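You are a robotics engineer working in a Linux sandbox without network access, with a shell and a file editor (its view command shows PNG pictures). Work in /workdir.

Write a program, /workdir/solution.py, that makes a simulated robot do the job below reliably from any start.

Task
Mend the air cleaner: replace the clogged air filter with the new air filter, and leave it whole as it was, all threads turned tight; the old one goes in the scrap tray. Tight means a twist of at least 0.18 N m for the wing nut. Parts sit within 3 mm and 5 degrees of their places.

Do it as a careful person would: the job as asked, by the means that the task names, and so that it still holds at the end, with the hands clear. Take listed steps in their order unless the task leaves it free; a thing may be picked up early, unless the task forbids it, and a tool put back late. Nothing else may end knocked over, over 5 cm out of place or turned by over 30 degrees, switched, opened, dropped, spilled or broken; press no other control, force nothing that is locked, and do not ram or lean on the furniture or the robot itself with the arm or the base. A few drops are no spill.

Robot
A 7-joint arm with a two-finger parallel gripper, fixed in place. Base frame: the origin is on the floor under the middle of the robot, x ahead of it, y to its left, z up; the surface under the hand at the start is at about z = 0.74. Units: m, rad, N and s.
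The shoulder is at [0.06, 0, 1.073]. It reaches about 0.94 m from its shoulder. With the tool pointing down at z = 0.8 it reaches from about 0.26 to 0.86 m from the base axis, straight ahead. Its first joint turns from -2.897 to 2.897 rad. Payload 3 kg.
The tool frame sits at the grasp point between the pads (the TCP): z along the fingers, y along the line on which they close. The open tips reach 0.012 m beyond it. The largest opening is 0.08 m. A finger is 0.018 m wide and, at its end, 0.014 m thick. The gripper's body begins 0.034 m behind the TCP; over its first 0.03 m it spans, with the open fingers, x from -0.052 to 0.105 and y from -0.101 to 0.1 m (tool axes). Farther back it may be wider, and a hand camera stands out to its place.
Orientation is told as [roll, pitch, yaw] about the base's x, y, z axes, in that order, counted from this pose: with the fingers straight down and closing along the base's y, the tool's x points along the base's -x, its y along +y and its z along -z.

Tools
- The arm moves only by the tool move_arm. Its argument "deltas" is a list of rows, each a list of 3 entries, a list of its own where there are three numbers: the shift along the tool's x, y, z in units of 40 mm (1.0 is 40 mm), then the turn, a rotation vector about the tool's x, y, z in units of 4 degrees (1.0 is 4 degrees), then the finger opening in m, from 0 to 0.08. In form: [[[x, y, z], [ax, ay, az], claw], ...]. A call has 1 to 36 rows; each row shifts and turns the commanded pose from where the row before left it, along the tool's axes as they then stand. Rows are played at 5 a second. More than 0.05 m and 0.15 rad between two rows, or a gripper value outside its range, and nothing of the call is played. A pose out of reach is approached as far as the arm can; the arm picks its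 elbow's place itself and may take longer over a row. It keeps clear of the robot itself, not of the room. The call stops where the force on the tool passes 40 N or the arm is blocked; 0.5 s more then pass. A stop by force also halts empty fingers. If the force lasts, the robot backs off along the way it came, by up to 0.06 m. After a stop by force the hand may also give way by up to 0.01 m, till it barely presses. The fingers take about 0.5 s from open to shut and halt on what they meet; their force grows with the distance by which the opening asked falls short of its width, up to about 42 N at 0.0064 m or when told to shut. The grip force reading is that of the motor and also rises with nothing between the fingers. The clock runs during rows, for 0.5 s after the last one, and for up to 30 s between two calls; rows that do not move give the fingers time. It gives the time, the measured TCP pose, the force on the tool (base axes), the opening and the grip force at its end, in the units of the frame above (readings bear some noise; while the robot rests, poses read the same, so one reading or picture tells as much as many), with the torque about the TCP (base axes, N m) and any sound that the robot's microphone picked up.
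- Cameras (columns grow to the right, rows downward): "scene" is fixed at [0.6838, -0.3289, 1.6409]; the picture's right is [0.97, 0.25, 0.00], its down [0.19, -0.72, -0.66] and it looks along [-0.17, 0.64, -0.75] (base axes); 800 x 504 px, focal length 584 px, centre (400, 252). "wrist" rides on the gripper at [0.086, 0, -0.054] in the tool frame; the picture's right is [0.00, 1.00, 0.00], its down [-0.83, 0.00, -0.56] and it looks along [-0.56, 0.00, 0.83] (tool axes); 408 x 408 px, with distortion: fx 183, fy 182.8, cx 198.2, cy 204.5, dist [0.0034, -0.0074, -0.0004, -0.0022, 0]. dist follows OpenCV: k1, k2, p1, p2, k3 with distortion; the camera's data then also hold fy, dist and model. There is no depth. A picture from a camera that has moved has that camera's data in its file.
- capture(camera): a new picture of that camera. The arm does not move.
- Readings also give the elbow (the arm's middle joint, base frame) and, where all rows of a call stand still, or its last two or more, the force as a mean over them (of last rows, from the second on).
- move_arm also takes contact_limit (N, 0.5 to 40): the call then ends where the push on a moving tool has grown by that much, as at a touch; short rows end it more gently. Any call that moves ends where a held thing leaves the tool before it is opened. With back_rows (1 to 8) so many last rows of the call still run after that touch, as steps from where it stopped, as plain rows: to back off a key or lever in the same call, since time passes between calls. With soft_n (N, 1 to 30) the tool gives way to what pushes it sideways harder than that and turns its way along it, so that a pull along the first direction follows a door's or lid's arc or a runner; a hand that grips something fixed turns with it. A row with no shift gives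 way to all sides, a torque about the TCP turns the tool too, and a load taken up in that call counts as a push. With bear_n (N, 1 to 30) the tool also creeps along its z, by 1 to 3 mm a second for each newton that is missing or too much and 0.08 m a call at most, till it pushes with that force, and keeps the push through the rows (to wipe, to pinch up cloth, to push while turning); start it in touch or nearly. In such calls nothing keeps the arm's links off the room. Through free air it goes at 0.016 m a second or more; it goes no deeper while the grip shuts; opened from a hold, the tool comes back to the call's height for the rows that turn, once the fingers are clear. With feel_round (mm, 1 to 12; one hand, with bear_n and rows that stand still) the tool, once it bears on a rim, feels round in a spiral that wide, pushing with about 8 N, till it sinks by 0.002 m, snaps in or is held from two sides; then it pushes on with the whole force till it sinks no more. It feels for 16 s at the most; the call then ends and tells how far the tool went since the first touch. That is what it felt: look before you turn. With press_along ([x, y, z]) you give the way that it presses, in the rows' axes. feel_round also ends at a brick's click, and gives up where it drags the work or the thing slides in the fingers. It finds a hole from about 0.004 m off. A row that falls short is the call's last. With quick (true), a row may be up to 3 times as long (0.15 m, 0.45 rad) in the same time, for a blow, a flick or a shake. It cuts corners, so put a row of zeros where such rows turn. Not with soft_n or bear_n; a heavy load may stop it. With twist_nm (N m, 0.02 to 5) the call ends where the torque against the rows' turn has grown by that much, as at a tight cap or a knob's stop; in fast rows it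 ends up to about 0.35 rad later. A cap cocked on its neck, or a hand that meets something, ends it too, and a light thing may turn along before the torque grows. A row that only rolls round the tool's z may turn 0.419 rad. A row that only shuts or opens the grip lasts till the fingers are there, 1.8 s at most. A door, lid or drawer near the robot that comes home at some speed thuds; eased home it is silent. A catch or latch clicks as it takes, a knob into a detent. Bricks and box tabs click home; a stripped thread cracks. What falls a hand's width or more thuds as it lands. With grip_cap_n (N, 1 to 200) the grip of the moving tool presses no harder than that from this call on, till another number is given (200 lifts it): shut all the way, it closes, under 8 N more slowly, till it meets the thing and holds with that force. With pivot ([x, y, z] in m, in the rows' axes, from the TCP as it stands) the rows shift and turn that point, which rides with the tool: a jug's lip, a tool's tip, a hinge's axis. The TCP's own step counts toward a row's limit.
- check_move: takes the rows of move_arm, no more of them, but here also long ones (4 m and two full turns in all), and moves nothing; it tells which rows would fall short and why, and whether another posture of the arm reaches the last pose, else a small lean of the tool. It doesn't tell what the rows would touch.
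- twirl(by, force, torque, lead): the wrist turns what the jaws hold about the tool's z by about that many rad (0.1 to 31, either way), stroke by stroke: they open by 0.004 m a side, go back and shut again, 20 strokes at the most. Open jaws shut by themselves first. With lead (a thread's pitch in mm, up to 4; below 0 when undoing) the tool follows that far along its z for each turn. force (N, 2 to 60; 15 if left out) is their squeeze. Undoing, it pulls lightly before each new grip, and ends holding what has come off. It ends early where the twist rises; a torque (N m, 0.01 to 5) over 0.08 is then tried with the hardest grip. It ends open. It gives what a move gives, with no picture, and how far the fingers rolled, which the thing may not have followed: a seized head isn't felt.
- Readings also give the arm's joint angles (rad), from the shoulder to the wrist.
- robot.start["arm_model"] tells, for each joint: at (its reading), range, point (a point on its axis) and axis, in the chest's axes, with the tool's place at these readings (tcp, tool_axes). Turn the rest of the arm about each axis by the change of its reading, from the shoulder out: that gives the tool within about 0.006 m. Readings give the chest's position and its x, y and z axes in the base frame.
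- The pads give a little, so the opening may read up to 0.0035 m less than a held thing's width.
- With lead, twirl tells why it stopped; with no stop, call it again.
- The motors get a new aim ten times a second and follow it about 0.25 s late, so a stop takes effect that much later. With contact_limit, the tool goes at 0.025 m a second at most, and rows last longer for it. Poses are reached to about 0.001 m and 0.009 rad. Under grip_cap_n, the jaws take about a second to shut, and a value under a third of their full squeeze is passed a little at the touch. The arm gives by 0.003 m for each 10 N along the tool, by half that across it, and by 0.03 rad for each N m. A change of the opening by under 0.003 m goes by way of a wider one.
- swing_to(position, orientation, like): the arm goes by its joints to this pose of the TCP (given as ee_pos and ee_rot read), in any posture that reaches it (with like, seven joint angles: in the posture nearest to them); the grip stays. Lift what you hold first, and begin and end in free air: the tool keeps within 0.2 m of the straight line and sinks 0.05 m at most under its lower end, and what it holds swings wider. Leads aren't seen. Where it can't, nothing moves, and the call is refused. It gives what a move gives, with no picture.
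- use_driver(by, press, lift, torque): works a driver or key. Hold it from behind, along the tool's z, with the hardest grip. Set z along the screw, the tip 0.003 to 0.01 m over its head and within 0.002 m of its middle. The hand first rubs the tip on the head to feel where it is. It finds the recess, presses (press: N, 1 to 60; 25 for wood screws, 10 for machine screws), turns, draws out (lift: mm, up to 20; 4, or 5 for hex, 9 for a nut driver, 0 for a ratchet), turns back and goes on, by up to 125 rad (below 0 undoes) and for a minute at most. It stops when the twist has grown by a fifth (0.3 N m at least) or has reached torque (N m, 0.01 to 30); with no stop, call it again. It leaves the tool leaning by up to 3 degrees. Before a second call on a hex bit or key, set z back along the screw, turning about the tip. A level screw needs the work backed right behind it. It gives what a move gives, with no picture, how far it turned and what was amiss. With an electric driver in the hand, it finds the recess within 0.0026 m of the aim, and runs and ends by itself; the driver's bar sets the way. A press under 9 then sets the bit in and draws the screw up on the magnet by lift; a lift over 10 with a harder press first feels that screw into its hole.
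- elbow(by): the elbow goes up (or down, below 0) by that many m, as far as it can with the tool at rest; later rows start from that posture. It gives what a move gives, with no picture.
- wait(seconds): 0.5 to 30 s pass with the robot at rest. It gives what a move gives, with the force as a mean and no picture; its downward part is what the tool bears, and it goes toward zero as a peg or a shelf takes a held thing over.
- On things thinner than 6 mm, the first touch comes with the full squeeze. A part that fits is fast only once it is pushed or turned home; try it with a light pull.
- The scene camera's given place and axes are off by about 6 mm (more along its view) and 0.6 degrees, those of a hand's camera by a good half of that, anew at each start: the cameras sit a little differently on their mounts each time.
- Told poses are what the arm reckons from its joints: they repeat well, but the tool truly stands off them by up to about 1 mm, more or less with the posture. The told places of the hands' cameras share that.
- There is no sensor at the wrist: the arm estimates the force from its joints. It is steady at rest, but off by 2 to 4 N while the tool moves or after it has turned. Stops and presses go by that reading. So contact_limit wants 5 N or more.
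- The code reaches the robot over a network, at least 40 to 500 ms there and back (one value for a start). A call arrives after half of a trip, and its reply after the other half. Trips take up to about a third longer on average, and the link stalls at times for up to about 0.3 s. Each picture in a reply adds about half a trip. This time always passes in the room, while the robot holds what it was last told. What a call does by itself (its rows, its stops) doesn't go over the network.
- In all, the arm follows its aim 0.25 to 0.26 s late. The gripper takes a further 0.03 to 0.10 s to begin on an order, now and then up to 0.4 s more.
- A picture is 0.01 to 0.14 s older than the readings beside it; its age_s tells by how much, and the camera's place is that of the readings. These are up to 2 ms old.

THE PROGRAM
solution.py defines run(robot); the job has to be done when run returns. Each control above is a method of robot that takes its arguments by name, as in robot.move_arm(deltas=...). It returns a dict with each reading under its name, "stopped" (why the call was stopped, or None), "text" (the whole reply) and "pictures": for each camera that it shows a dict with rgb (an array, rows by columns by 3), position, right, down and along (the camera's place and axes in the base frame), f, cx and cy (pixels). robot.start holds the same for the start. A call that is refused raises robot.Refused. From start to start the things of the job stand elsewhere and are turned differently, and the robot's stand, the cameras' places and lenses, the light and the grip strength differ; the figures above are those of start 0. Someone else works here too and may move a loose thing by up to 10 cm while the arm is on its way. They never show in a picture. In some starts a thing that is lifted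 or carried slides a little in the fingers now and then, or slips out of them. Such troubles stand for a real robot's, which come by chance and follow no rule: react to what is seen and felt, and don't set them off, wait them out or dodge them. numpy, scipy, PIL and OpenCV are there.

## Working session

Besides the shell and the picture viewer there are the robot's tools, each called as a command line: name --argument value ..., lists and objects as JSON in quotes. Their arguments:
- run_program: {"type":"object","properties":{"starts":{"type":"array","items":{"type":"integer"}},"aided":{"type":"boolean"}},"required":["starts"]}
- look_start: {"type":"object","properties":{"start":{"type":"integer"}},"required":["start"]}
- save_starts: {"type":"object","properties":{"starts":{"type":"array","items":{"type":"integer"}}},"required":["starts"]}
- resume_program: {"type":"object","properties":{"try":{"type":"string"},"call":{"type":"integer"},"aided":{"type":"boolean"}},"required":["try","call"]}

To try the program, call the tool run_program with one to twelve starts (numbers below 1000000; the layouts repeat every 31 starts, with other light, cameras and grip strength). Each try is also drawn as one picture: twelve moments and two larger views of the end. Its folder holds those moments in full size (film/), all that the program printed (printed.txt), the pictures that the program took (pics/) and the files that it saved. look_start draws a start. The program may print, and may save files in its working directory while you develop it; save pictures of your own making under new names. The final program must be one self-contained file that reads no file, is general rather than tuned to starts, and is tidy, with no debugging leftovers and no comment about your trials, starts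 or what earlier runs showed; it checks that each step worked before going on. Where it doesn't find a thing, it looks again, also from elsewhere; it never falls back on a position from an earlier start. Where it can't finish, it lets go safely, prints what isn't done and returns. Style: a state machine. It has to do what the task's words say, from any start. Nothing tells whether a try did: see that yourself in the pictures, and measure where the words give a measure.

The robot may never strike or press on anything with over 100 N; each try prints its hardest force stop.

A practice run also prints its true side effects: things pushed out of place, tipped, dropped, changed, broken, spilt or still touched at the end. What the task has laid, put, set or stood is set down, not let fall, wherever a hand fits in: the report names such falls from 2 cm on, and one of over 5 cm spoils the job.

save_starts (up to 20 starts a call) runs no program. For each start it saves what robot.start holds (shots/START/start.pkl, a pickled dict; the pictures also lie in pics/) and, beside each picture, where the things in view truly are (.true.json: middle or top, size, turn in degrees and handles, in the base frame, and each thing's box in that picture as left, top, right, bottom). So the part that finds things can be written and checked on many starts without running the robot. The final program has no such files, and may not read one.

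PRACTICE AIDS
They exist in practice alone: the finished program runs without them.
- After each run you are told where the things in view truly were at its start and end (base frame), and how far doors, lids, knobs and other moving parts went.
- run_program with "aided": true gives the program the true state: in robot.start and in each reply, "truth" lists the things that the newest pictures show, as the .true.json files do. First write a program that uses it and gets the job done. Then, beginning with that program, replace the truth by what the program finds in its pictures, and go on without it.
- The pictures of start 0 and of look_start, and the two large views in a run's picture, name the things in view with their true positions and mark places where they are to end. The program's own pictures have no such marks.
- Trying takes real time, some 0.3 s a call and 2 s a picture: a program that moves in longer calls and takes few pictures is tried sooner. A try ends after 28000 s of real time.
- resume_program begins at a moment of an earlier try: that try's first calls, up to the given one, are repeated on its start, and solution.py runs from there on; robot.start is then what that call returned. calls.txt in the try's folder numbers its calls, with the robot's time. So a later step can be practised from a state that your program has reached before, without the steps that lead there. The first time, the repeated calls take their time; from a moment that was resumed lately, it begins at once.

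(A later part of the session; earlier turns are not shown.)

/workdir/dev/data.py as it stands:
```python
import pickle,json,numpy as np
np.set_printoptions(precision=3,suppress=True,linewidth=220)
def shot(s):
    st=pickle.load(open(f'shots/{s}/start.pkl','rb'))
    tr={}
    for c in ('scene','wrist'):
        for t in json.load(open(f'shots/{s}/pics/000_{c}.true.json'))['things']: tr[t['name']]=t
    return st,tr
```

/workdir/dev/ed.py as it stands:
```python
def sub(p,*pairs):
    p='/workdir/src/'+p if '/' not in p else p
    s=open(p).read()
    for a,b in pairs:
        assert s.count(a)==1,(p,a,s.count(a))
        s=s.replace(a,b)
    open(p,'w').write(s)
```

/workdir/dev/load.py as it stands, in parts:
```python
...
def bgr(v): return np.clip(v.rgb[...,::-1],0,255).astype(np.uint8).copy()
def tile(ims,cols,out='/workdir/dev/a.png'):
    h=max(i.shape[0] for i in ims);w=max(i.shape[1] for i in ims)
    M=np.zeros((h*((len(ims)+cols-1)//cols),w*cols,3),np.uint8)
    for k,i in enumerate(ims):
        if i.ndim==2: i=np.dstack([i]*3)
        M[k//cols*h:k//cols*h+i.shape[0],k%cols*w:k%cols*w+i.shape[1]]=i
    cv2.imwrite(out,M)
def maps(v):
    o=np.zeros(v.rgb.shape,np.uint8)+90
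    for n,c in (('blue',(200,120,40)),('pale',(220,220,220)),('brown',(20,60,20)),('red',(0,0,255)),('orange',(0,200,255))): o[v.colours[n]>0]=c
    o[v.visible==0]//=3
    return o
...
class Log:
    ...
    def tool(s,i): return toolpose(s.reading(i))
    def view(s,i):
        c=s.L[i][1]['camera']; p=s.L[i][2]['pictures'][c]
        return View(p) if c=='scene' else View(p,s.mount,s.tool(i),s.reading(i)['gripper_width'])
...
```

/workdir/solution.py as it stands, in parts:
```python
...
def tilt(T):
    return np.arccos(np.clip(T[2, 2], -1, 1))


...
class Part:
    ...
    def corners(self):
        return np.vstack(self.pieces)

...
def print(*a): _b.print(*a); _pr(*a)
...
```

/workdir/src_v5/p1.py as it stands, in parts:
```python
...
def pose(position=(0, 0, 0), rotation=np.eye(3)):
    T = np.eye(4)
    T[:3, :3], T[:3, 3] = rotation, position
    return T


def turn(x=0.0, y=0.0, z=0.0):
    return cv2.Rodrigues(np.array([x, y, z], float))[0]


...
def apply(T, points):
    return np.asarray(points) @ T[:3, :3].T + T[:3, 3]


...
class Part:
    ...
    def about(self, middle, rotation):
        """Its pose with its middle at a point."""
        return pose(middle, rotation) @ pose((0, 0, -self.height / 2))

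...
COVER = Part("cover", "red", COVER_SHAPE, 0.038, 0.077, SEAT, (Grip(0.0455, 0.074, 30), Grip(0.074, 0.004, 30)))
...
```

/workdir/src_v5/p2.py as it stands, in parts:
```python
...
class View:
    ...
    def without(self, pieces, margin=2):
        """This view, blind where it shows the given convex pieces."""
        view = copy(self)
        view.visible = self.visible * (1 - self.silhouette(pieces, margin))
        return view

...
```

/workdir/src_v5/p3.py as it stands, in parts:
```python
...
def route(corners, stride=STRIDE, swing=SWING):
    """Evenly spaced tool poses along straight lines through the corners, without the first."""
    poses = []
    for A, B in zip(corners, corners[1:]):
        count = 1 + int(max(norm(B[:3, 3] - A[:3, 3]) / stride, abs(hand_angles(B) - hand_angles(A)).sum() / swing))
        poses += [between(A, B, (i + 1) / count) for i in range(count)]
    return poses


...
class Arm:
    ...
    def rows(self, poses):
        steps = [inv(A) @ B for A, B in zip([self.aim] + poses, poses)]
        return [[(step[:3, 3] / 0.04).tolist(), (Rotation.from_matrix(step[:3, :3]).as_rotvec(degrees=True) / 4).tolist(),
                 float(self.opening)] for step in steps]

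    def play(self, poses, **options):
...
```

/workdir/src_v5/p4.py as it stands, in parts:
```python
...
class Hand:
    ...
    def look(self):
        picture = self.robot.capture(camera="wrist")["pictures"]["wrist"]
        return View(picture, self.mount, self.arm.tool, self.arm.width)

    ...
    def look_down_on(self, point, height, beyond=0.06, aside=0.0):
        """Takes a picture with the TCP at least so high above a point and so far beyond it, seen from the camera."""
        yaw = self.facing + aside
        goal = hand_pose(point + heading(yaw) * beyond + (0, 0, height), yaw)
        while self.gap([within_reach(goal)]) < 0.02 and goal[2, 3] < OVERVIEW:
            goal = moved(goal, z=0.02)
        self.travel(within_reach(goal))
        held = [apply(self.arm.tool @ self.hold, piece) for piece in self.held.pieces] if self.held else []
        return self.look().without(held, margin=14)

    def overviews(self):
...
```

```bash
cd /workdir && grep -n "no bare place\|DROPPED\|While" runs/061_start10/trace.txt | head; awk '/fingers have not closed/{f=1} f{print} /no bare place/{exit}' runs/061_start10/trace.txt | grep -v "^   #[0-9]* t[0-9]" | cut -c1-230 | head -70
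```

```text
45:DROPPED (0.03, 0.019) call 29 [(array([0.1  , 0.001, 0.041]), 130)]
70:While trying to fit the cover: the fingers have not closed on the cover.
150:While trying to fit the cover: there is no bare place on the bench.
276:DROPPED (0.038, 0.024) call 191 [(array([ 0.079, -0.003,  0.038]), 92)]
361:DROPPED (0.047, 0.029) call 248 [(array([ 0.772, -0.281,  0.038]), 89)]
392:While trying to fit the cover: the cover can't be found.
425:While trying to fit the cover: the cover can't be found.
459:While trying to fit the cover: the cover can't be found.
492:While trying to fit the cover: the cover can't be found.
525:While trying to fit the cover: the cover can't be found.
While trying to fit the cover: the fingers have not closed on the cover.
   #49 pic wrist new:[0.578, -0.237, 0.841]y-161.0t0 air:[0.554, -0.312, 0.781]y-175.0t130 wing:[0.437, -0.278, 0.75]y0.0t0 clogged:[0.608, -0.496, 0.77]y-90.0t0 scrap:[0.603, -0.497, 0.756]y-90.0t0
 sightings(cover) -> ((<[ 0.5646 -0.2861  0.778 ] yaw -20.7 tilt 90.0>, 0.5056))  [0.1s]
   #51 pic wrist new:[0.578, -0.237, 0.841]y-161.0t0 air:[0.554, -0.312, 0.781]y-175.0t130 wing:[0.437, -0.278, 0.75]y0.0t0 clogged:[0.608, -0.496, 0.77]y-90.0t0 scrap:[0.603, -0.497, 0.756]y-90.0t0
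   #53 pic wrist new:[0.578, -0.237, 0.841]y-161.0t0 air:[0.554, -0.312, 0.781]y-175.0t130 wing:[0.437, -0.278, 0.75]y0.0t0 clogged:[0.608, -0.496, 0.77]y-90.0t0 scrap:[0.603, -0.497, 0.756]y-90.0t0
 recognise (<[ 0.5493 -0.3398  0.8071] yaw 1.0 tilt 130.7>, 0.9647)
 sightings(cover) -> ((<[ 0.5646 -0.2861  0.778 ] yaw -20.7 tilt 90.0>, 0.5056))  [0.1s]
 find_tumbled(cover, (view, view, view), [ 0.5788 -0.3369  0.7831]) -> <[ 0.5493 -0.3398  0.8071] yaw 1.0 tilt 130.7>  [0.9s]
 examine(cover, [ 0.5788 -0.3369  0.7831]) -> <[ 0.5493 -0.3398  0.8071] yaw 1.0 tilt 130.7>  [1.2s]
 choose(<generator object Hand.grasps at 0x7fc14f0e0f60>, (cover)) -> (<[ 0.5496 -0.3357  0.809 ] yaw -94.5 tilt 165.0>, Grip(width=0.074, height=0.004, squeeze=30, spins=(np.float64(0.0), np)  [0.6s]
   #55 pic wrist new:[0.578, -0.237, 0.841]y-161.0t0 air:[0.554, -0.312, 0.781]y-175.0t130 wing:[0.437, -0.278, 0.75]y0.0t0 clogged:[0.608, -0.496, 0.77]y-90.0t0 scrap:[0.603, -0.497, 0.756]y-90.0t0
 follow <[ 0.5493 -0.3398  0.8071] yaw 1.0 tilt 130.7> (<[ 0.5492 -0.3403  0.8071] yaw 3.2 tilt 130.7>, 0.8403)
 lift(cover, 0.0200) -> None <[0.0031 0.     0.0026] yaw 0.0 tilt 63.1> [0.0s]
   #61 check_move every row is in reach
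   #62 check_move every row is in reach
 choose(<generator object Hand.placings at 0x7fc15f9e4f40>) -> (<[ 0.5566 -0.02    0.7817] yaw 90.6 tilt 153.1>, Grip(width=0.074, height=0.004, squeeze=30, spins=(np.float64(0.0), np)  [0.4s]
   #64 pic wrist new:[0.578, -0.237, 0.841]y-161.0t0 air:[0.618, -0.058, 0.904]y95.0t115 wing:[0.437, -0.278, 0.75]y0.0t0 clogged:[0.608, -0.496, 0.77]y-90.0t0
   #65 pic wrist new:[0.578, -0.237, 0.841]y-161.0t0 air:[0.618, -0.058, 0.904]y95.0t115 wing:[0.437, -0.278, 0.75]y0.0t0 clogged:[0.608, -0.496, 0.77]y-90.0t0
 check_hold() -> True <[0.0035 0.     0.0049] yaw 0.0 tilt 63.1> [0.1s]
 lower(<[ 0.5566 -0.0193  0.784 ] yaw 90.6 tilt 153.1>) -> -0.0002  [0.0s]
 fit_cover() -> State.FIT_COVER ========= [2.5s]
   #71 pic wrist new:[0.578, -0.237, 0.841]y-161.0t0 air:[0.559, -0.057, 0.778]y0.0t90 wing:[0.437, -0.278, 0.75]y0.0t0 clogged:[0.608, -0.496, 0.77]y-90.0t0
 sightings(cover) -> ((<[ 0.5571 -0.0591  0.74  ] yaw -23.0 tilt 0.0>, 0.3800))  [0.2s]
   #73 pic wrist new:[0.578, -0.237, 0.841]y-161.0t0 air:[0.559, -0.057, 0.778]y0.0t90 wing:[0.437, -0.278, 0.75]y0.0t0 clogged:[0.608, -0.496, 0.77]y-90.0t0
   #75 pic wrist new:[0.578, -0.237, 0.841]y-161.0t0 air:[0.559, -0.057, 0.778]y0.0t90 wing:[0.437, -0.278, 0.75]y0.0t0 clogged:[0.608, -0.496, 0.77]y-90.0t0
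 recognise (<[ 0.5587 -0.018   0.7802] yaw 179.7 tilt 90.5>, 0.8923)
 sightings(cover) -> ((<[ 0.5571 -0.0591  0.74  ] yaw -23.0 tilt 0.0>, 0.3800))  [0.2s]
 find_tumbled(cover, (view, view, view), [ 0.5562 -0.0569  0.7779]) -> <[ 0.5595 -0.018   0.778 ] yaw -0.0 tilt 90.0>  [1.2s]
 examine(cover, [ 0.5562 -0.0569  0.7779]) -> <[ 0.5595 -0.018   0.778 ] yaw -0.0 tilt 90.0>  [1.5s]
 choose(<generator object Hand.grasps at 0x7fc14f0e0f60>, (cover)) -> (<[ 0.5595 -0.092   0.778 ] yaw 90.0 tilt 161.4>, Grip(width=0.0455, height=0.074, squeeze=30, spins=(np.float64(0.0), n)  [0.5s]
   #77 pic wrist new:[0.578, -0.237, 0.841]y-161.0t0 air:[0.559, -0.057, 0.778]y0.0t90 wing:[0.437, -0.278, 0.75]y0.0t0 clogged:[0.608, -0.496, 0.77]y-90.0t0 scrap:[0.603, -0.497, 0.756]y-90.0t0
 follow <[ 0.5595 -0.018   0.778 ] yaw -0.0 tilt 90.0> (<[ 0.5586 -0.0177  0.778 ] yaw -0.4 tilt 90.0>, 0.9672)
 lift(cover, 0.0200) -> None <[0.0705 0.     0.0236] yaw 180.0 tilt 108.6> [0.0s]
   #81 check_move every row is in reach
 choose(<generator object Hand.placings at 0x7fc15f9e4f40>) -> (<[ 0.5677 -0.0568  0.8222] yaw -179.4 tilt 125.8>, Grip(width=0.0455, height=0.074, squeeze=30, spins=(np.float64(0.0), n)  [0.2s]
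   #83 pic wrist new:[0.578, -0.237, 0.841]y-161.0t0 air:[0.551, -0.061, 0.915]y95.0t72 wing:[0.437, -0.278, 0.75]y0.0t0 clogged:[0.608, -0.496, 0.77]y-90.0t0
   #84 check_move every row is in reach
 choose(<generator object Hand.placings at 0x7fc15f9e4f40>) -> (<[ 0.5287 -0.337   0.8222] yaw -179.4 tilt 125.8>, Grip(width=0.0455, height=0.074, squeeze=30, spins=(np.float64(0.0), n)  [0.2s]
   #86 pic wrist new:[0.578, -0.237, 0.841]y-161.0t0 air:[0.513, -0.342, 0.915]y96.0t71 wing:[0.437, -0.278, 0.75]y0.0t0 clogged:[0.608, -0.496, 0.77]y-90.0t0 scrap:[0.603, -0.497, 0.756]y-90.0t0
   #87 check_move every row is in reach
 choose(<generator object Hand.placings at 0x7fc15f9e4f40>) -> (<[ 0.4489 -0.3972  0.8222] yaw -179.4 tilt 125.8>, Grip(width=0.0455, height=0.074, squeeze=30, spins=(np.float64(0.0), n)  [0.2s]
   #89 pic wrist new:[0.578, -0.237, 0.841]y-161.0t0 air:[0.432, -0.402, 0.915]y96.0t72 wing:[0.437, -0.278, 0.75]y0.0t0 clogged:[0.608, -0.496, 0.77]y-90.0t0 scrap:[0.603, -0.497, 0.756]y-90.0t0
   #90 check_move would fall short: row 4 (row 4: joint 5 at its end (1 is at the shoulder); short by 0.022 m and 0.052 rad; no clear posture reaches the last pose from here; it does with the tool turned by [-0.157, 0.0, -0.209] r
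   #91 check_move would fall short: row 5 (row 5: joint 5 at its end (1 is at the shoulder); short by 0.027 m and 0.07 rad; no clear posture reaches the last pose from here; it does with the tool turned by [-0.157, 0.0, -0.209] ra
   #92 check_move would fall short: row 4 (row 4: joint 5 at its end (1 is at the shoulder); short by 0.023 m and 0.052 rad; no clear posture reaches the last pose from here; it does with the tool turned by [-0.157, 0.0, -0.209] r
   #93 check_move every row is in reach
 choose(<generator object Hand.placings at 0x7fc15f9e4f40>) -> (<[ 0.4462 -0.0319  0.8222] yaw -149.4 tilt 125.8>, Grip(width=0.0455, height=0.074, squeeze=30, spins=(np.float64(0.0), n)  [0.3s]
   #95 pic wrist new:[0.578, -0.237, 0.841]y-161.0t0 air:[0.431, -0.042, 0.915]y96.0t71 wing:[0.437, -0.278, 0.75]y0.0t0 clogged:[0.608, -0.496, 0.77]y-90.0t0
   #96 check_move every row is in reach
 choose(<generator object Hand.placings at 0x7fc15f9e4f40>) -> (<[0.5874 0.0433 0.8222] yaw -179.4 tilt 125.8>, Grip(width=0.0455, height=0.074, squeeze=30, spins=(np.float64(0.0), n)  [0.3s]
   #98 pic wrist new:[0.578, -0.237, 0.841]y-161.0t0 air:[0.571, 0.038, 0.915]y95.0t71 wing:[0.437, -0.278, 0.75]y0.0t0 clogged:[0.608, -0.496, 0.77]y-90.0t0
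While trying to fit the cover: there is no bare place on the bench.
```

```bash
cd /workdir/dev && cat > t50.py <<'E'
from load import *
L=Log('061_start10:012_start10')
ims=[]
hold=COVER.about(np.zeros(3),np.eye(3))
hold=pose((0.0705,0,0.0236),turn(y=-np.radians(108.6)))
for i in (83,86,89,95):
    v=L.view(i); tool=L.tool(i)
    w=v.without([apply(tool@hold,p) for p in COVER.pieces],14)
    im=bgr(v); m=maps(w)
    ims+= [im,m]
tile(ims,4)
E
OMP_NUM_THREADS=1 python t50.py
```

```text
(no output)
```

View /workdir/dev/a.png

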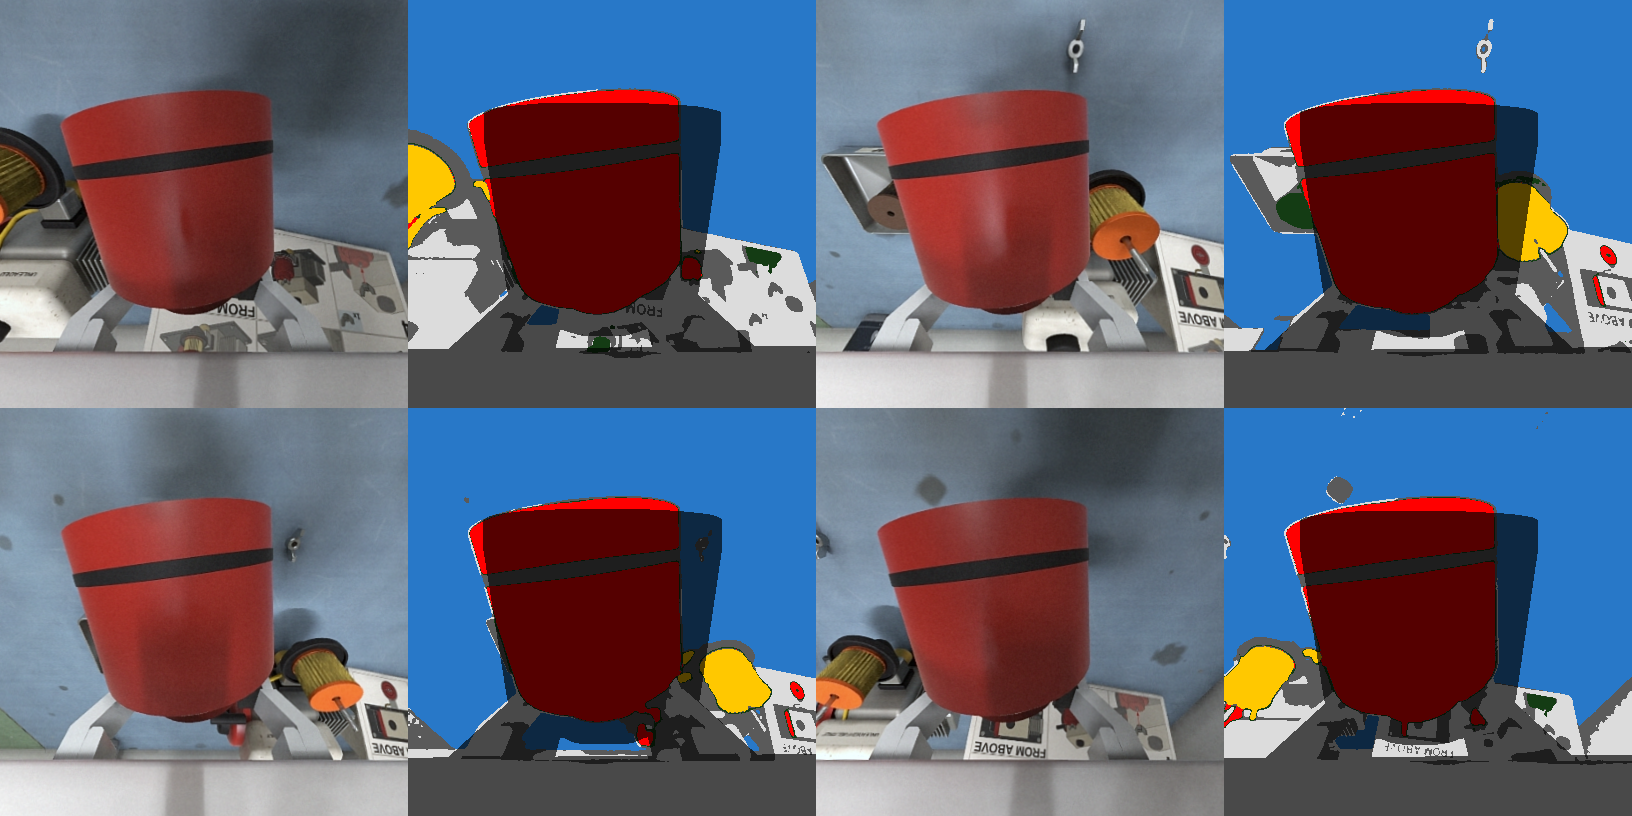

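```bash
cd /workdir/dev && python - <<'E'
from ed import sub
sub('p4.py',("""        held = [apply(self.arm.tool @ self.hold, piece) for piece in self.held.pieces] if self.held else []
        return self.look().without(held, margin=14)
""","""        if not self.held:
            return self.look()
        margin = int(14 + 30 * np.sin(tilt(self.hold)))   # the pose of a part held aslant is less certain
        return self.look().without([apply(self.arm.tool @ self.hold, piece) for piece in self.held.pieces], margin)
"""))
sub('p3.py',("""        steps = [inv(A) @ B for A, B in zip([self.aim] + poses, poses)]
        return [[(step[:3, 3] / 0.04).tolist(), (Rotation.from_matrix(step[:3, :3]).as_rotvec(degrees=True) / 4).tolist(),
                 float(self.opening)] for step in steps]
""","""        steps = np.array([inv(A) @ B for A, B in pairwise([self.aim, *poses])])
        shifts, turns = steps[:, :3, 3] / 0.04, Rotation.from_matrix(steps[:, :3, :3]).as_rotvec(degrees=True) / 4
        return [[*row, float(self.opening)] for row in zip(shifts.tolist(), turns.tolist())]
"""),("for A, B in zip(corners, corners[1:]):","for A, B in pairwise(corners):"))
E
cd /workdir && dev/build.sh final && awk 'length>120{print FILENAME":"FNR": "length}' solution.py; python -m pyflakes solution.py 2>&1 | head; python - <<'E'
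import re,ast
s=open('/workdir/solution.py').read()
t=ast.parse(s)
names=set()
for n in ast.walk(t):
    if isinstance(n,(ast.FunctionDef,ast.ClassDef)): names.add(n.name)
for n in t.body:
    if isinstance(n,ast.Assign):
        for x in ast.walk(n.targets[0]):
            if isinstance(x,ast.Name): names.add(x.id)
print([n for n in names if len(re.findall(r'\b'+n+r'\b',s))<2])
E
```

```text
1463 solution.py
python3.13: No module named pyflakes
['tighten_nut', 'find_cleaner', 'fit_new_filter', 'fit_cover', 'scrap_old_filter', 'remove_nut', 'start_nut', 'inspect', 'find_the_rest', 'remove_cover']
```

run_program --starts '[77,78,79,80,81,82,83,84,85,86,87,88]'

```text
start 77: the program ran to its end; ended at 544 s after 293 calls; force stops 0; side effects: none; picture: runs/062_start77/film.png
truly, at the start (base frame, m): new air filter middle [0.421, 0.471, 0.766], turned 168.0 degrees; air cleaner cover middle [0.541, 0.347, 0.853], turned -45.0 degrees; wing nut middle [0.541, 0.347, 0.902], turned -45.0 degrees; scrap top [0.742, 0.181, 0.744], turned -45.0 degrees
truly, at the end (base frame, m): air cleaner cover middle [0.541, 0.348, 0.853], turned -30.0 degrees; wing nut middle [0.541, 0.347, 0.902], turned 80.0 degrees; clogged air filter middle [0.745, 0.183, 0.77], turned -45.0 degrees; scrap top [0.742, 0.181, 0.744], turned -45.0 degrees; scrap tray middle [0.742, 0.181, 0.756], turned -45.0 degrees
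While trying to fit the cover: the cover is no longer where it was.
The wing nut holds a twist of 0.53 N m.
The air cleaner is mended.

start 78: the program ran to its end; ended at 526 s after 288 calls; force stops 0; side effects: none; picture: runs/062_start78/film.png
truly, at the start (base frame, m): new air filter middle [0.154, 0.348, 0.766], turned 90.0 degrees; air cleaner cover middle [0.187, 0.528, 0.853], turned 0.0 degrees; wing nut middle [0.187, 0.528, 0.902], turned 0.0 degrees; scrap top [0.447, 0.553, 0.744], turned 0.0 degrees; scrap tray middle [0.447, 0.553, 0.756], turned 0.0 degrees
truly, at the end (base frame, m): air cleaner cover middle [0.186, 0.528, 0.853], turned 1.0 degrees; wing nut middle [0.187, 0.528, 0.902], turned 123.0 degrees; clogged air filter middle [0.445, 0.555, 0.77], turned -5.0 degrees; scrap top [0.447, 0.553, 0.744], turned 0.0 degrees; scrap tray middle [0.447, 0.553, 0.756], turned 0.0 degrees
The wing nut holds a twist of 0.63 N m.
The air cleaner is mended.

start 79: the program ran to its end; ended at 486 s after 298 calls; force stops 0; side effects: none; picture: runs/062_start79/film.png
truly, at the start (base frame, m): new air filter middle [0.494, 0.596, 0.766], turned -63.0 degrees; air cleaner cover middle [0.612, 0.347, 0.853], turned -45.0 degrees; wing nut middle [0.612, 0.347, 0.902], turned -45.0 degrees; scrap top [0.813, 0.181, 0.744], turned -45.0 degrees
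truly, at the end (base frame, m): air cleaner cover middle [0.612, 0.346, 0.853], turned -45.0 degrees; wing nut middle [0.612, 0.347, 0.902], turned 71.0 degrees; clogged air filter middle [0.814, 0.182, 0.77], turned -45.0 degrees; scrap top [0.813, 0.181, 0.744], turned -45.0 degrees; scrap tray middle [0.813, 0.181, 0.756], turned -45.0 degrees
The wing nut holds a twist of 0.47 N m.
The air cleaner is mended.

start 80: the program ran to its end; ended at 450 s after 288 calls; force stops 0; side effects: none; picture: runs/062_start80/film.png
truly, at the start (base frame, m): new air filter middle [0.044, 0.505, 0.766], turned -85.0 degrees; air cleaner cover middle [0.187, 0.528, 0.853], turned 0.0 degrees; wing nut middle [0.187, 0.528, 0.902], turned 0.0 degrees; scrap top [0.447, 0.553, 0.744], turned 0.0 degrees; scrap tray middle [0.447, 0.553, 0.756], turned 0.0 degrees
truly, at the end (base frame, m): air cleaner cover middle [0.187, 0.529, 0.853], turned -6.0 degrees; wing nut middle [0.187, 0.528, 0.902], turned 127.0 degrees; clogged air filter middle [0.446, 0.557, 0.77], turned 0.0 degrees; scrap top [0.447, 0.553, 0.744], turned 0.0 degrees; scrap tray middle [0.447, 0.553, 0.756], turned 0.0 degrees
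While trying to take off the cover: the arm stopped: stopped in row 9: the held thing left the tool; the commanded pose is now the measured one.
While trying to fit the new filter: the arm stopped: stopped in row 13: the held thing left the tool; the commanded pose is now the measured one.
The wing nut holds a twist of 0.58 N m.
The air cleaner is mended.

start 81: the program ran to its end; ended at 476 s after 311 calls; force stops 0; side effects: none; picture: runs/062_start81/film.png
truly, at the start (base frame, m): new air filter middle [0.034, 0.534, 0.766], turned 57.0 degrees; air cleaner cover middle [0.137, 0.578, 0.853], turned 0.0 degrees; wing nut middle [0.137, 0.578, 0.902], turned 0.0 degrees; scrap top [0.397, 0.603, 0.744], turned 0.0 degrees
truly, at the end (base frame, m): air cleaner cover middle [0.138, 0.578, 0.853], turned 1.0 degrees; wing nut middle [0.137, 0.578, 0.902], turned 120.0 degrees; clogged air filter middle [0.398, 0.606, 0.77], turned 0.0 degrees; scrap top [0.397, 0.603, 0.744], turned 0.0 degrees; scrap tray middle [0.397, 0.603, 0.756], turned 0.0 degrees
While trying to tighten the wing nut: the wing nut has only taken 0.43 N m.
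The wing nut holds a twist of 0.63 N m.
The air cleaner is mended.

start 82: the program ran to its end; ended at 435 s after 277 calls; force stops 0; side effects: none; picture: runs/062_start82/film.png
truly, at the start (base frame, m): new air filter middle [0.108, 0.648, 0.766], turned -53.0 degrees; air cleaner cover middle [0.237, 0.678, 0.853], turned 0.0 degrees; wing nut middle [0.237, 0.678, 0.902], turned 0.0 degrees; scrap top [0.274, 0.586, 0.744], turned -22.0 degrees
truly, at the end (base frame, m): air cleaner cover middle [0.236, 0.678, 0.853], turned -2.0 degrees; wing nut middle [0.237, 0.678, 0.902], turned 134.0 degrees; clogged air filter middle [0.272, 0.587, 0.77], turned 0.0 degrees; scrap top [0.274, 0.586, 0.744], turned -22.0 degrees; scrap tray middle [0.274, 0.586, 0.756], turned -22.0 degrees
The wing nut holds a twist of 0.45 N m.
The air cleaner is mended.

start 83: the program ran to its end; ended at 469 s after 305 calls; force stops 0; side effects: none; picture: runs/062_start83/film.png
truly, at the start (base frame, m): new air filter middle [0.37, 0.321, 0.766], turned 72.0 degrees; air cleaner cover middle [0.612, 0.206, 0.853], turned -45.0 degrees; wing nut middle [0.612, 0.206, 0.902], turned -45.0 degrees; scrap top [0.545, 0.186, 0.744], turned 90.0 degrees
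truly, at the end (base frame, m): air cleaner cover middle [0.612, 0.206, 0.853], turned -45.0 degrees; wing nut middle [0.612, 0.206, 0.902], turned 52.0 degrees; clogged air filter middle [0.534, 0.171, 0.77], turned -45.0 degrees; scrap top [0.545, 0.186, 0.744], turned 90.0 degrees; scrap tray middle [0.545, 0.186, 0.756], turned 90.0 degrees
The wing nut holds a twist of 0.58 N m.
The air cleaner is mended.

start 84: the program ran to its end; ended at 431 s after 283 calls; force stops 0; side effects: none; picture: runs/062_start84/film.png
truly, at the start (base frame, m): new air filter middle [0.112, 0.63, 0.766], turned 158.0 degrees; air cleaner cover middle [0.237, 0.628, 0.853], turned 0.0 degrees; wing nut middle [0.237, 0.628, 0.902], turned 0.0 degrees; scrap top [0.497, 0.653, 0.744], turned 0.0 degrees
truly, at the end (base frame, m): air cleaner cover middle [0.237, 0.627, 0.853], turned -1.0 degrees; wing nut middle [0.237, 0.628, 0.902], turned 127.0 degrees; clogged air filter middle [0.496, 0.654, 0.77], turned 0.0 degrees; scrap top [0.497, 0.653, 0.744], turned 0.0 degrees; scrap tray middle [0.497, 0.653, 0.756], turned 0.0 degrees
The wing nut holds a twist of 0.47 N m.
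The air cleaner is mended.

start 85: the program ran to its end; ended at 595 s after 312 calls; force stops 0; side effects: none; picture: runs/062_start85/film.png
truly, at the start (base frame, m): new air filter middle [0.354, -0.455, 0.766], turned 141.0 degrees; air cleaner cover middle [0.312, -0.506, 0.853], turned -135.0 degrees; wing nut middle [0.312, -0.506, 0.902], turned -135.0 degrees; scrap top [0.235, -0.567, 0.744], turned 61.0 degrees
truly, at the end (base frame, m): air cleaner cover middle [0.312, -0.506, 0.853], turned -141.0 degrees; wing nut middle [0.312, -0.506, 0.902], turned -12.0 degrees; clogged air filter middle [0.217, -0.579, 0.77], turned -100.0 degrees; scrap top [0.235, -0.567, 0.744], turned 61.0 degrees; scrap tray middle [0.235, -0.567, 0.756], turned 61.0 degrees
While trying to take off the cover: the arm stopped: stopped in row 7: the held thing left the tool; the commanded pose is now the measured one.
While trying to take off the cover: the arm stopped: stopped in row 18: the held thing left the tool; the commanded pose is now the measured one.
While trying to fit the new filter: the new filter is no longer where it was.
The wing nut holds a twist of 0.45 N m.
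The air cleaner is mended.

start 86: the program ran to its end; ended at 468 s after 288 calls; force stops 0; side effects: none; picture: runs/062_start86/film.png
truly, at the start (base frame, m): new air filter middle [0.292, 0.483, 0.766], turned -102.0 degrees; air cleaner cover middle [0.237, 0.628, 0.853], turned 0.0 degrees; wing nut middle [0.237, 0.628, 0.902], turned 0.0 degrees; scrap top [0.497, 0.653, 0.744], turned 0.0 degrees
truly, at the end (base frame, m): air cleaner cover middle [0.238, 0.629, 0.853], turned 0.0 degrees; wing nut middle [0.237, 0.628, 0.902], turned 102.0 degrees; clogged air filter middle [0.5, 0.655, 0.77], turned -3.0 degrees; scrap top [0.497, 0.653, 0.744], turned 0.0 degrees; scrap tray middle [0.497, 0.653, 0.756], turned 0.0 degrees
The wing nut holds a twist of 0.75 N m.
The air cleaner is mended.

start 87: the program ran to its end; ended at 568 s after 365 calls; force stops 0; side effects: none; picture: runs/062_start87/film.png
truly, at the start (base frame, m): new air filter middle [0.416, 0.493, 0.766], turned -140.0 degrees; air cleaner cover middle [0.612, 0.206, 0.853], turned -45.0 degrees; wing nut middle [0.612, 0.206, 0.902], turned -45.0 degrees; scrap top [0.813, 0.04, 0.744], turned -45.0 degrees
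truly, at the end (base frame, m): air cleaner cover middle [0.613, 0.205, 0.853], turned -15.0 degrees; wing nut middle [0.612, 0.206, 0.902], turned 80.0 degrees; clogged air filter middle [0.815, 0.041, 0.77], turned -45.0 degrees; scrap top [0.813, 0.04, 0.744], turned -45.0 degrees; scrap tray middle [0.813, 0.04, 0.756], turned -45.0 degrees
While trying to take off the cover: the arm stopped: stopped in row 10: the held thing left the tool; the commanded pose is now the measured one.
While trying to fit the cover: the cover is no longer where it was.
While trying to start the wing nut on its thread: the arm stopped: stopped in row 12: the held thing left the tool; the commanded pose is now the measured one.
While trying to start the wing nut on its thread: the arm stopped: stopped in row 21: the held thing left the tool; the commanded pose is now the measured one.
The wing nut holds a twist of 0.50 N m.
The air cleaner is mended.

start 88: the program ran to its end; ended at 539 s after 307 calls; force stops 0; side effects: none; picture: runs/062_start88/film.png
truly, at the start (base frame, m): new air filter middle [0.398, 0.442, 0.766], turned 27.0 degrees; air cleaner cover middle [0.506, 0.312, 0.853], turned -45.0 degrees; wing nut middle [0.506, 0.312, 0.902], turned -45.0 degrees; scrap top [0.707, 0.146, 0.744], turned -45.0 degrees
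truly, at the end (base frame, m): air cleaner cover middle [0.506, 0.311, 0.853], turned -45.0 degrees; wing nut middle [0.506, 0.312, 0.902], turned 68.0 degrees; clogged air filter middle [0.709, 0.149, 0.77], turned -46.0 degrees; scrap top [0.707, 0.146, 0.744], turned -45.0 degrees; scrap tray middle [0.707, 0.146, 0.756], turned -45.0 degrees
The wing nut holds a twist of 0.61 N m.
The air cleaner is mended.
```

View /workdir/runs/062_start87/film.png

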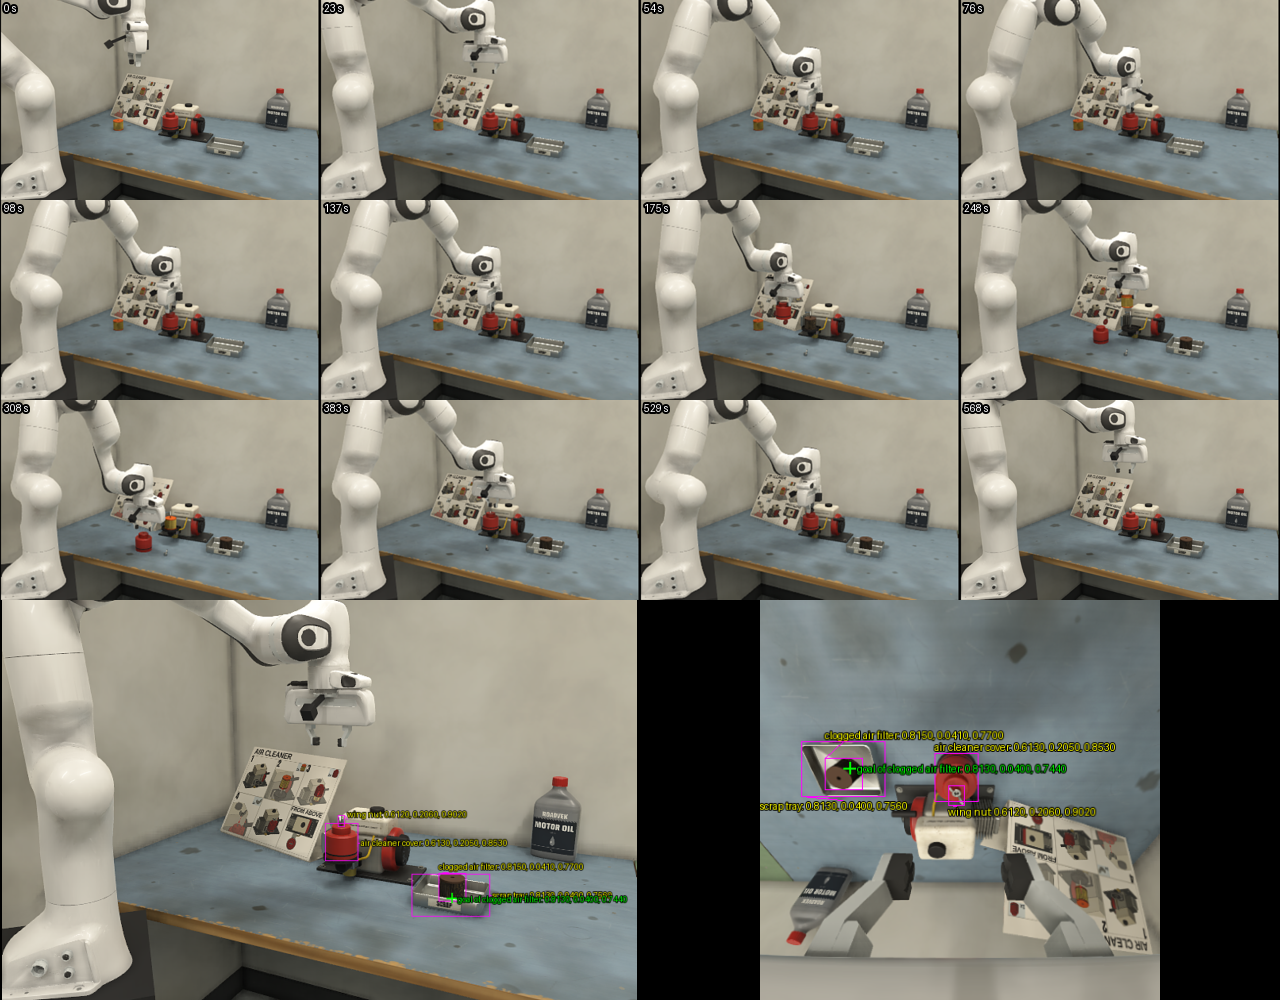

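```bash
cd /workdir && cp solution.py dev/final_v2.py && ls runs/062_start87/pics | wc -l && ls runs/062_start87/pics | head -20 && ls runs/062_start87/film
```

```text
126
000_scene.json
000_scene.png
000_wrist.json
000_wrist.png
002_scene.json
002_scene.png
004_wrist.json
004_wrist.png
007_wrist.json
007_wrist.png
009_wrist.json
009_wrist.png
011_wrist.json
011_wrist.png
014_wrist.json
014_wrist.png
016_wrist.json
016_wrist.png
019_wrist.json
019_wrist.png
00_0s.png
01_23s.png
02_54s.png
03_76s.png
04_98s.png
05_137s.png
06_175s.png
07_248s.png
08_308s.png
09_383s.png
10_529s.png
11_568s.png
```

```bash
cd /workdir/dev && cat > t51.py <<'E'
from load import *
import glob
fs=sorted(glob.glob('/workdir/runs/062_start87/pics/*_wrist.png'))
print(len(fs))
ims=[cv2.imread(f) for f in fs[2:7]]+[cv2.imread(fs[-4])]
L=Log('061_start10:012_start10')
ims+=[bgr(L.view(i)) for i in (71,77)]
tile(ims,4)
E
OMP_NUM_THREADS=1 python t51.py
```

```text
60
```

View /workdir/dev/a.png

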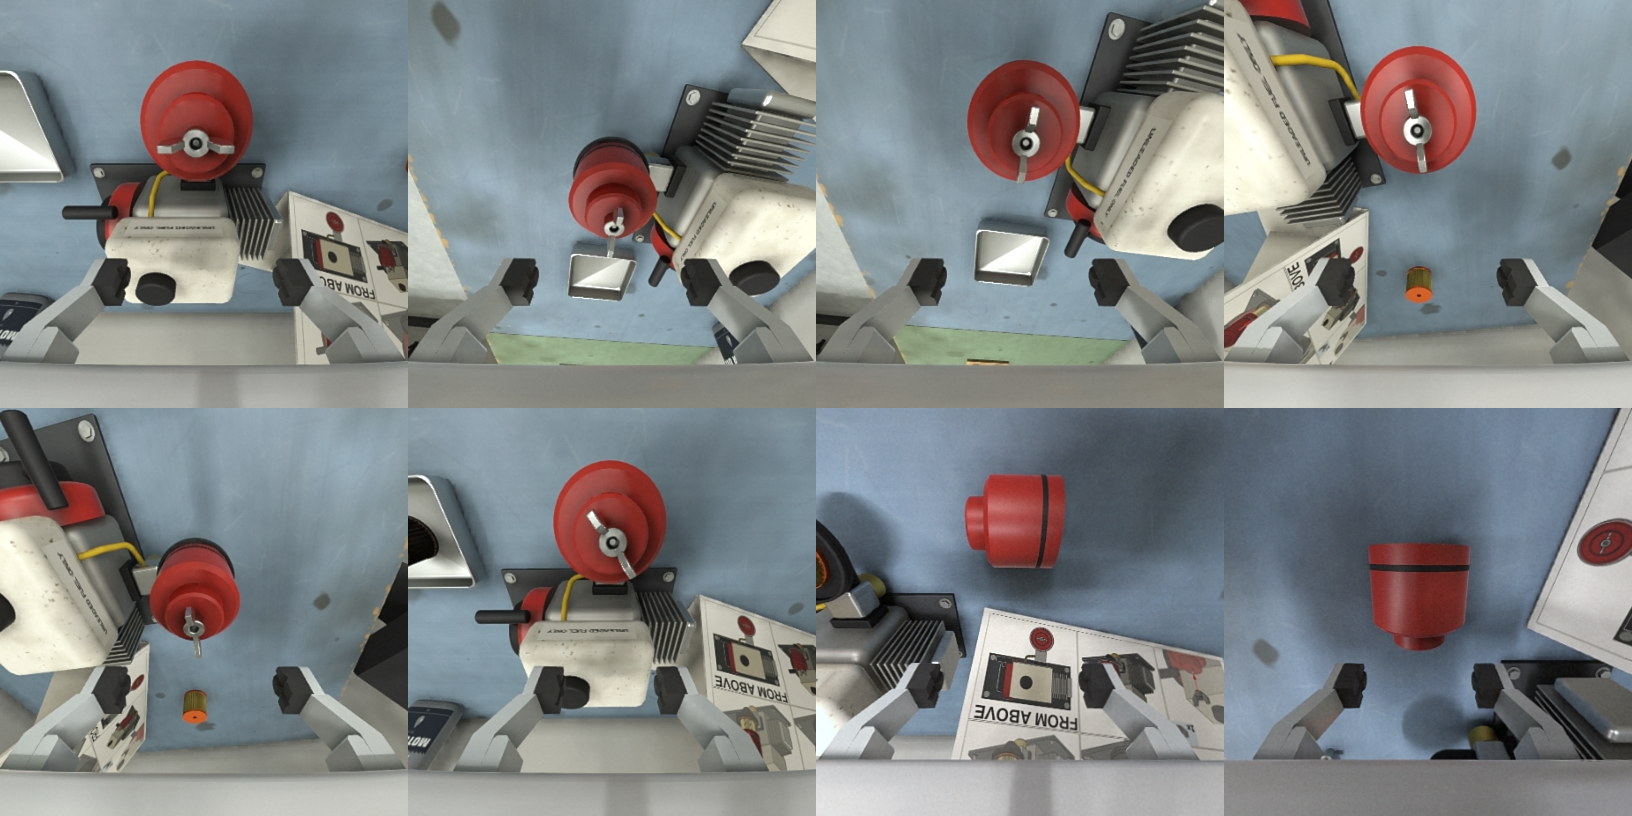

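```bash
cd /workdir && grep -il "crack\|strip" runs/*/printed.txt runs/*/trace.txt runs/*/calls.txt 2>/dev/null | head; ls dev | tr '\n' ' '; ls runs | cut -c1-3 | uniq | tr '\n' ' '
```

```text
a.png b.png b_drop.py b_elb.py b_flip.py b_nut.py b_probe.py b_run.py b_stress.py b_x.py blue.py build.sh cache.py core.py cov.sh cover_test.py data.py debug.py e30.py e31.py e32.py e33.py e34.py e35.py e36.py e37.py e38.py e39.py e40.py e41.py e42.py ed.py ev.py final_v2.py geo.py geo2.py geo3.py geo4.py leaf.py lib0.py lm.py load.py mk.py mont.py nutviews.pkl o1.txt o2.txt ov.py ov0.png ov1.png ov2.png ov3.png ov4.png ov5.png prog.py q3.py rooms.pkl show.py slips.py stats.py studviews.pkl t1.py t10.py t11.py t12.py t13.py t14.py t15.py t2.py t20.py t21.py t22.py t23.py t24.py t25.py t26.py t27.py t28.py t29.py t3.py t30.py t31.py t32.py t33.py t34.py t35.py t36.py t37.py t38.py t39.py t4.py t40.py t41.py t42.py t43.py t5.py t50.py t51.py t6.py t7.py t8.py t9.py tq.py tq.sh tr.sh views.pkl x_cur.py x_reach.py 003 004 005 006 007 008 009 010 011 012 013 014 015 016 017 018 019 020 021 022 023 024 025 026 027 028 029 030 031 032 033 034 035 036 037 038 039 040 041 042 043 044 046 047 048 049 050 051 052 053 054 055 056 057 058 059 060 061 062 
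```

```bash
cd /workdir && grep -n "tighten_nut\|start_nut" runs/012_start10/trace.txt | cut -c1-100; tail -3 runs/012_start10/calls.txt | cut -c1-150; cat dev/b_run.py; awk '/start_nut\(\)/{f=1} f{print}' runs/054_start66/trace.txt | grep -v "pic\|recogn" | tail -32 | cut -c1-200
```

```text
290: start_nut() -> State.TIGHTEN_NUT ========= [0.6s]
352: tighten_nut() -> State.INSPECT ========= [0.4s]
264 443.0 s capture
265 447.1 s move_arm
266 447.3 s capture
def body(j):
    setup(j,eval(ARGS[0]))
    if len(ARGS)>2: setattr(j,ARGS[2],lambda:State.DONE)
    j.run(State[ARGS[1]])
   #248 t518 r8  [0.6123, 0.2063, 0.9056] [0.005, -0.002, 2.351] F [-0.6, -0.5, -1.7] Mz 0.04 w 0.0503 q7 -1.834
   #249 t519 r1  [0.6126, 0.2064, 0.907] [0.005, -0.002, 2.342] F [-0.6, -0.3, -1.0] Mz 0.01 w 0.0503 q7 -1.826
   #250 t520 r1 {'grip_cap_n': 60} [0.6116, 0.206, 0.9067] [-0.001, 0.0, 2.342] F [-3.7, -2.7, 0.1] Mz -0.11 w 0.0122 q7 -1.826
   #251 t522 r8 {'twist_nm': 0.4} [0.6116, 0.2061, 0.9067] [0.0, -0.002, 1.805] F [-0.6, 0.8, -0.1] Mz 0.2 w 0.0126 q7 -1.321 stopped in row 3: the torque grew by the amount asked; the commanded pose 
   #252 t524 r7 {'twist_nm': 0.4} [0.6115, 0.2056, 0.9066] [0.002, -0.002, 0.914] F [-3.4, -1.5, 2.8] Mz -0.24 w 0.0141 q7 -0.483 stopped in row 3: the torque grew by the amount asked; the commanded p
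   #253 t525 r1 {'grip_cap_n': 60} [0.6115, 0.2056, 0.9066] [0.0, -0.002, 0.918] F [-4.3, -2.4, 3.5] Mz -0.22 w 0.0141 q7 -0.485
   #254 t527 r3  [0.6117, 0.2058, 0.9066] [0.0, 0.0, 0.822] F [-4.8, -3.5, 2.0] Mz 0.4 w 0.0141 q7 -0.393
   #255 t528 r0 {'seconds': 0.5} [0.6117, 0.2059, 0.9066] [0.0, 0.0, 0.815] F [-5.6, -3.4, 2.5] Mz 0.14 w 0.0141 q7 -0.384
   #256 t530 r1  [0.6128, 0.2063, 0.9066] [0.0, 0.0, 0.798] F [-1.6, -0.9, 1.2] Mz -0.16 w 0.0503 q7 -0.368
   #257 t531 r0 {'seconds': 0.5} [0.6128, 0.2062, 0.9066] [0.0, 0.0, 0.798] F [-1.6, -1.2, 1.2] Mz -0.15 w 0.0503 q7 -0.368
   #258 t533 r1 {'grip_cap_n': 60} [0.6123, 0.2065, 0.9066] [-0.004, 0.0, 0.812] F [-1.2, -2.1, 2.1] Mz 0.23 w 0.0144 q7 -0.377
   #259 t535 r3  [0.6122, 0.2066, 0.9067] [0.002, 0.0, 0.7] F [-1.7, -2.0, 2.0] Mz 0.47 w 0.0144 q7 -0.276
   #260 t536 r0 {'seconds': 0.5} [0.6122, 0.2065, 0.9066] [-0.002, 0.001, 0.696] F [-0.3, -0.8, 2.1] Mz 0.38 w 0.0144 q7 -0.271
   #261 t538 r1  [0.6122, 0.2063, 0.9067] [0.007, -0.002, 0.679] F [-1.5, 0.0, 1.9] Mz -0.13 w 0.0503 q7 -0.265
   #262 t539 r0 {'seconds': 0.5} [0.6122, 0.2064, 0.9066] [0.007, -0.002, 0.679] F [-1.5, 0.1, 2.1] Mz -0.11 w 0.0503 q7 -0.264
   #263 t541 r1  [0.6122, 0.2064, 0.9066] [0.007, -0.002, 0.679] F [-1.5, -0.2, 2.1] Mz -0.13 w 0.0503 q7 -0.264
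   #264 t542 r2  [0.6118, 0.206, 0.947] [0.007, -0.002, 0.679] F [-1.4, -1.3, 2.4] Mz -0.21 w 0.0503 q7 -0.278
The wing nut holds a twist of 0.49 N m.
 tighten_nut() -> State.INSPECT ========= [0.3s]
   #265 t544 r4  [0.6554, 0.2481, 0.9524] [0.002, 0.002, 0.768] F [-1.9, -1.0, 1.9] Mz -0.19 w 0.0503 q7 -0.302
 find_fitted(wing nut) -> <[0.6121 0.2061 0.892 ] yaw 70.7 tilt 0.0>  [0.1s]
 examine(wing nut, [0.6121 0.2061 0.9025]) -> <[0.6121 0.2061 0.892 ] yaw 70.7 tilt 0.0>  [0.1s]
   #267 t548 r10  [0.5622, 0.1573, 1.0996] [-0.007, 0.0, 0.775] F [-1.8, -1.0, 2.6] Mz -0.07 w 0.0503 q7 -0.482
 search(TRAY_PATTERN) -> (<[0.5849 0.1474 0.74  ] yaw 138.5 tilt 0.0>, 0.6852)  [0.3s]
 search(TRAY_PATTERN) -> (<[0.5849 0.1474 0.74  ] yaw 138.5 tilt 0.0>, 0.6852)  [0.3s]
   #269 t552 r8  [0.6343, 0.1703, 0.9607] [0.002, 0.0, 0.775] F [-1.7, -0.9, 2.7] Mz -0.27 w 0.0503 q7 -0.445
 sightings(clogged filter) -> ((<[0.5917 0.1278 0.744 ] yaw 2.6 tilt 0.0>, 1.0000))  [0.2s]
 examine(clogged filter, [0.5917 0.128  0.77  ]) -> <[0.5917 0.1278 0.744 ] yaw 2.6 tilt 0.0>  [0.3s]
   #271 t555 r8  [0.5629, 0.1565, 1.0993] [0.002, -0.002, 0.775] F [-2.0, -0.6, 2.5] Mz -0.11 w 0.0503 q7 -0.489
 search(TRAY_PATTERN) -> (<[0.5842 0.1474 0.74  ] yaw 138.0 tilt 0.0>, 0.6721)  [0.3s]
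 inspect() -> State.DONE ========= [1.5s]
The air cleaner is mended.
```

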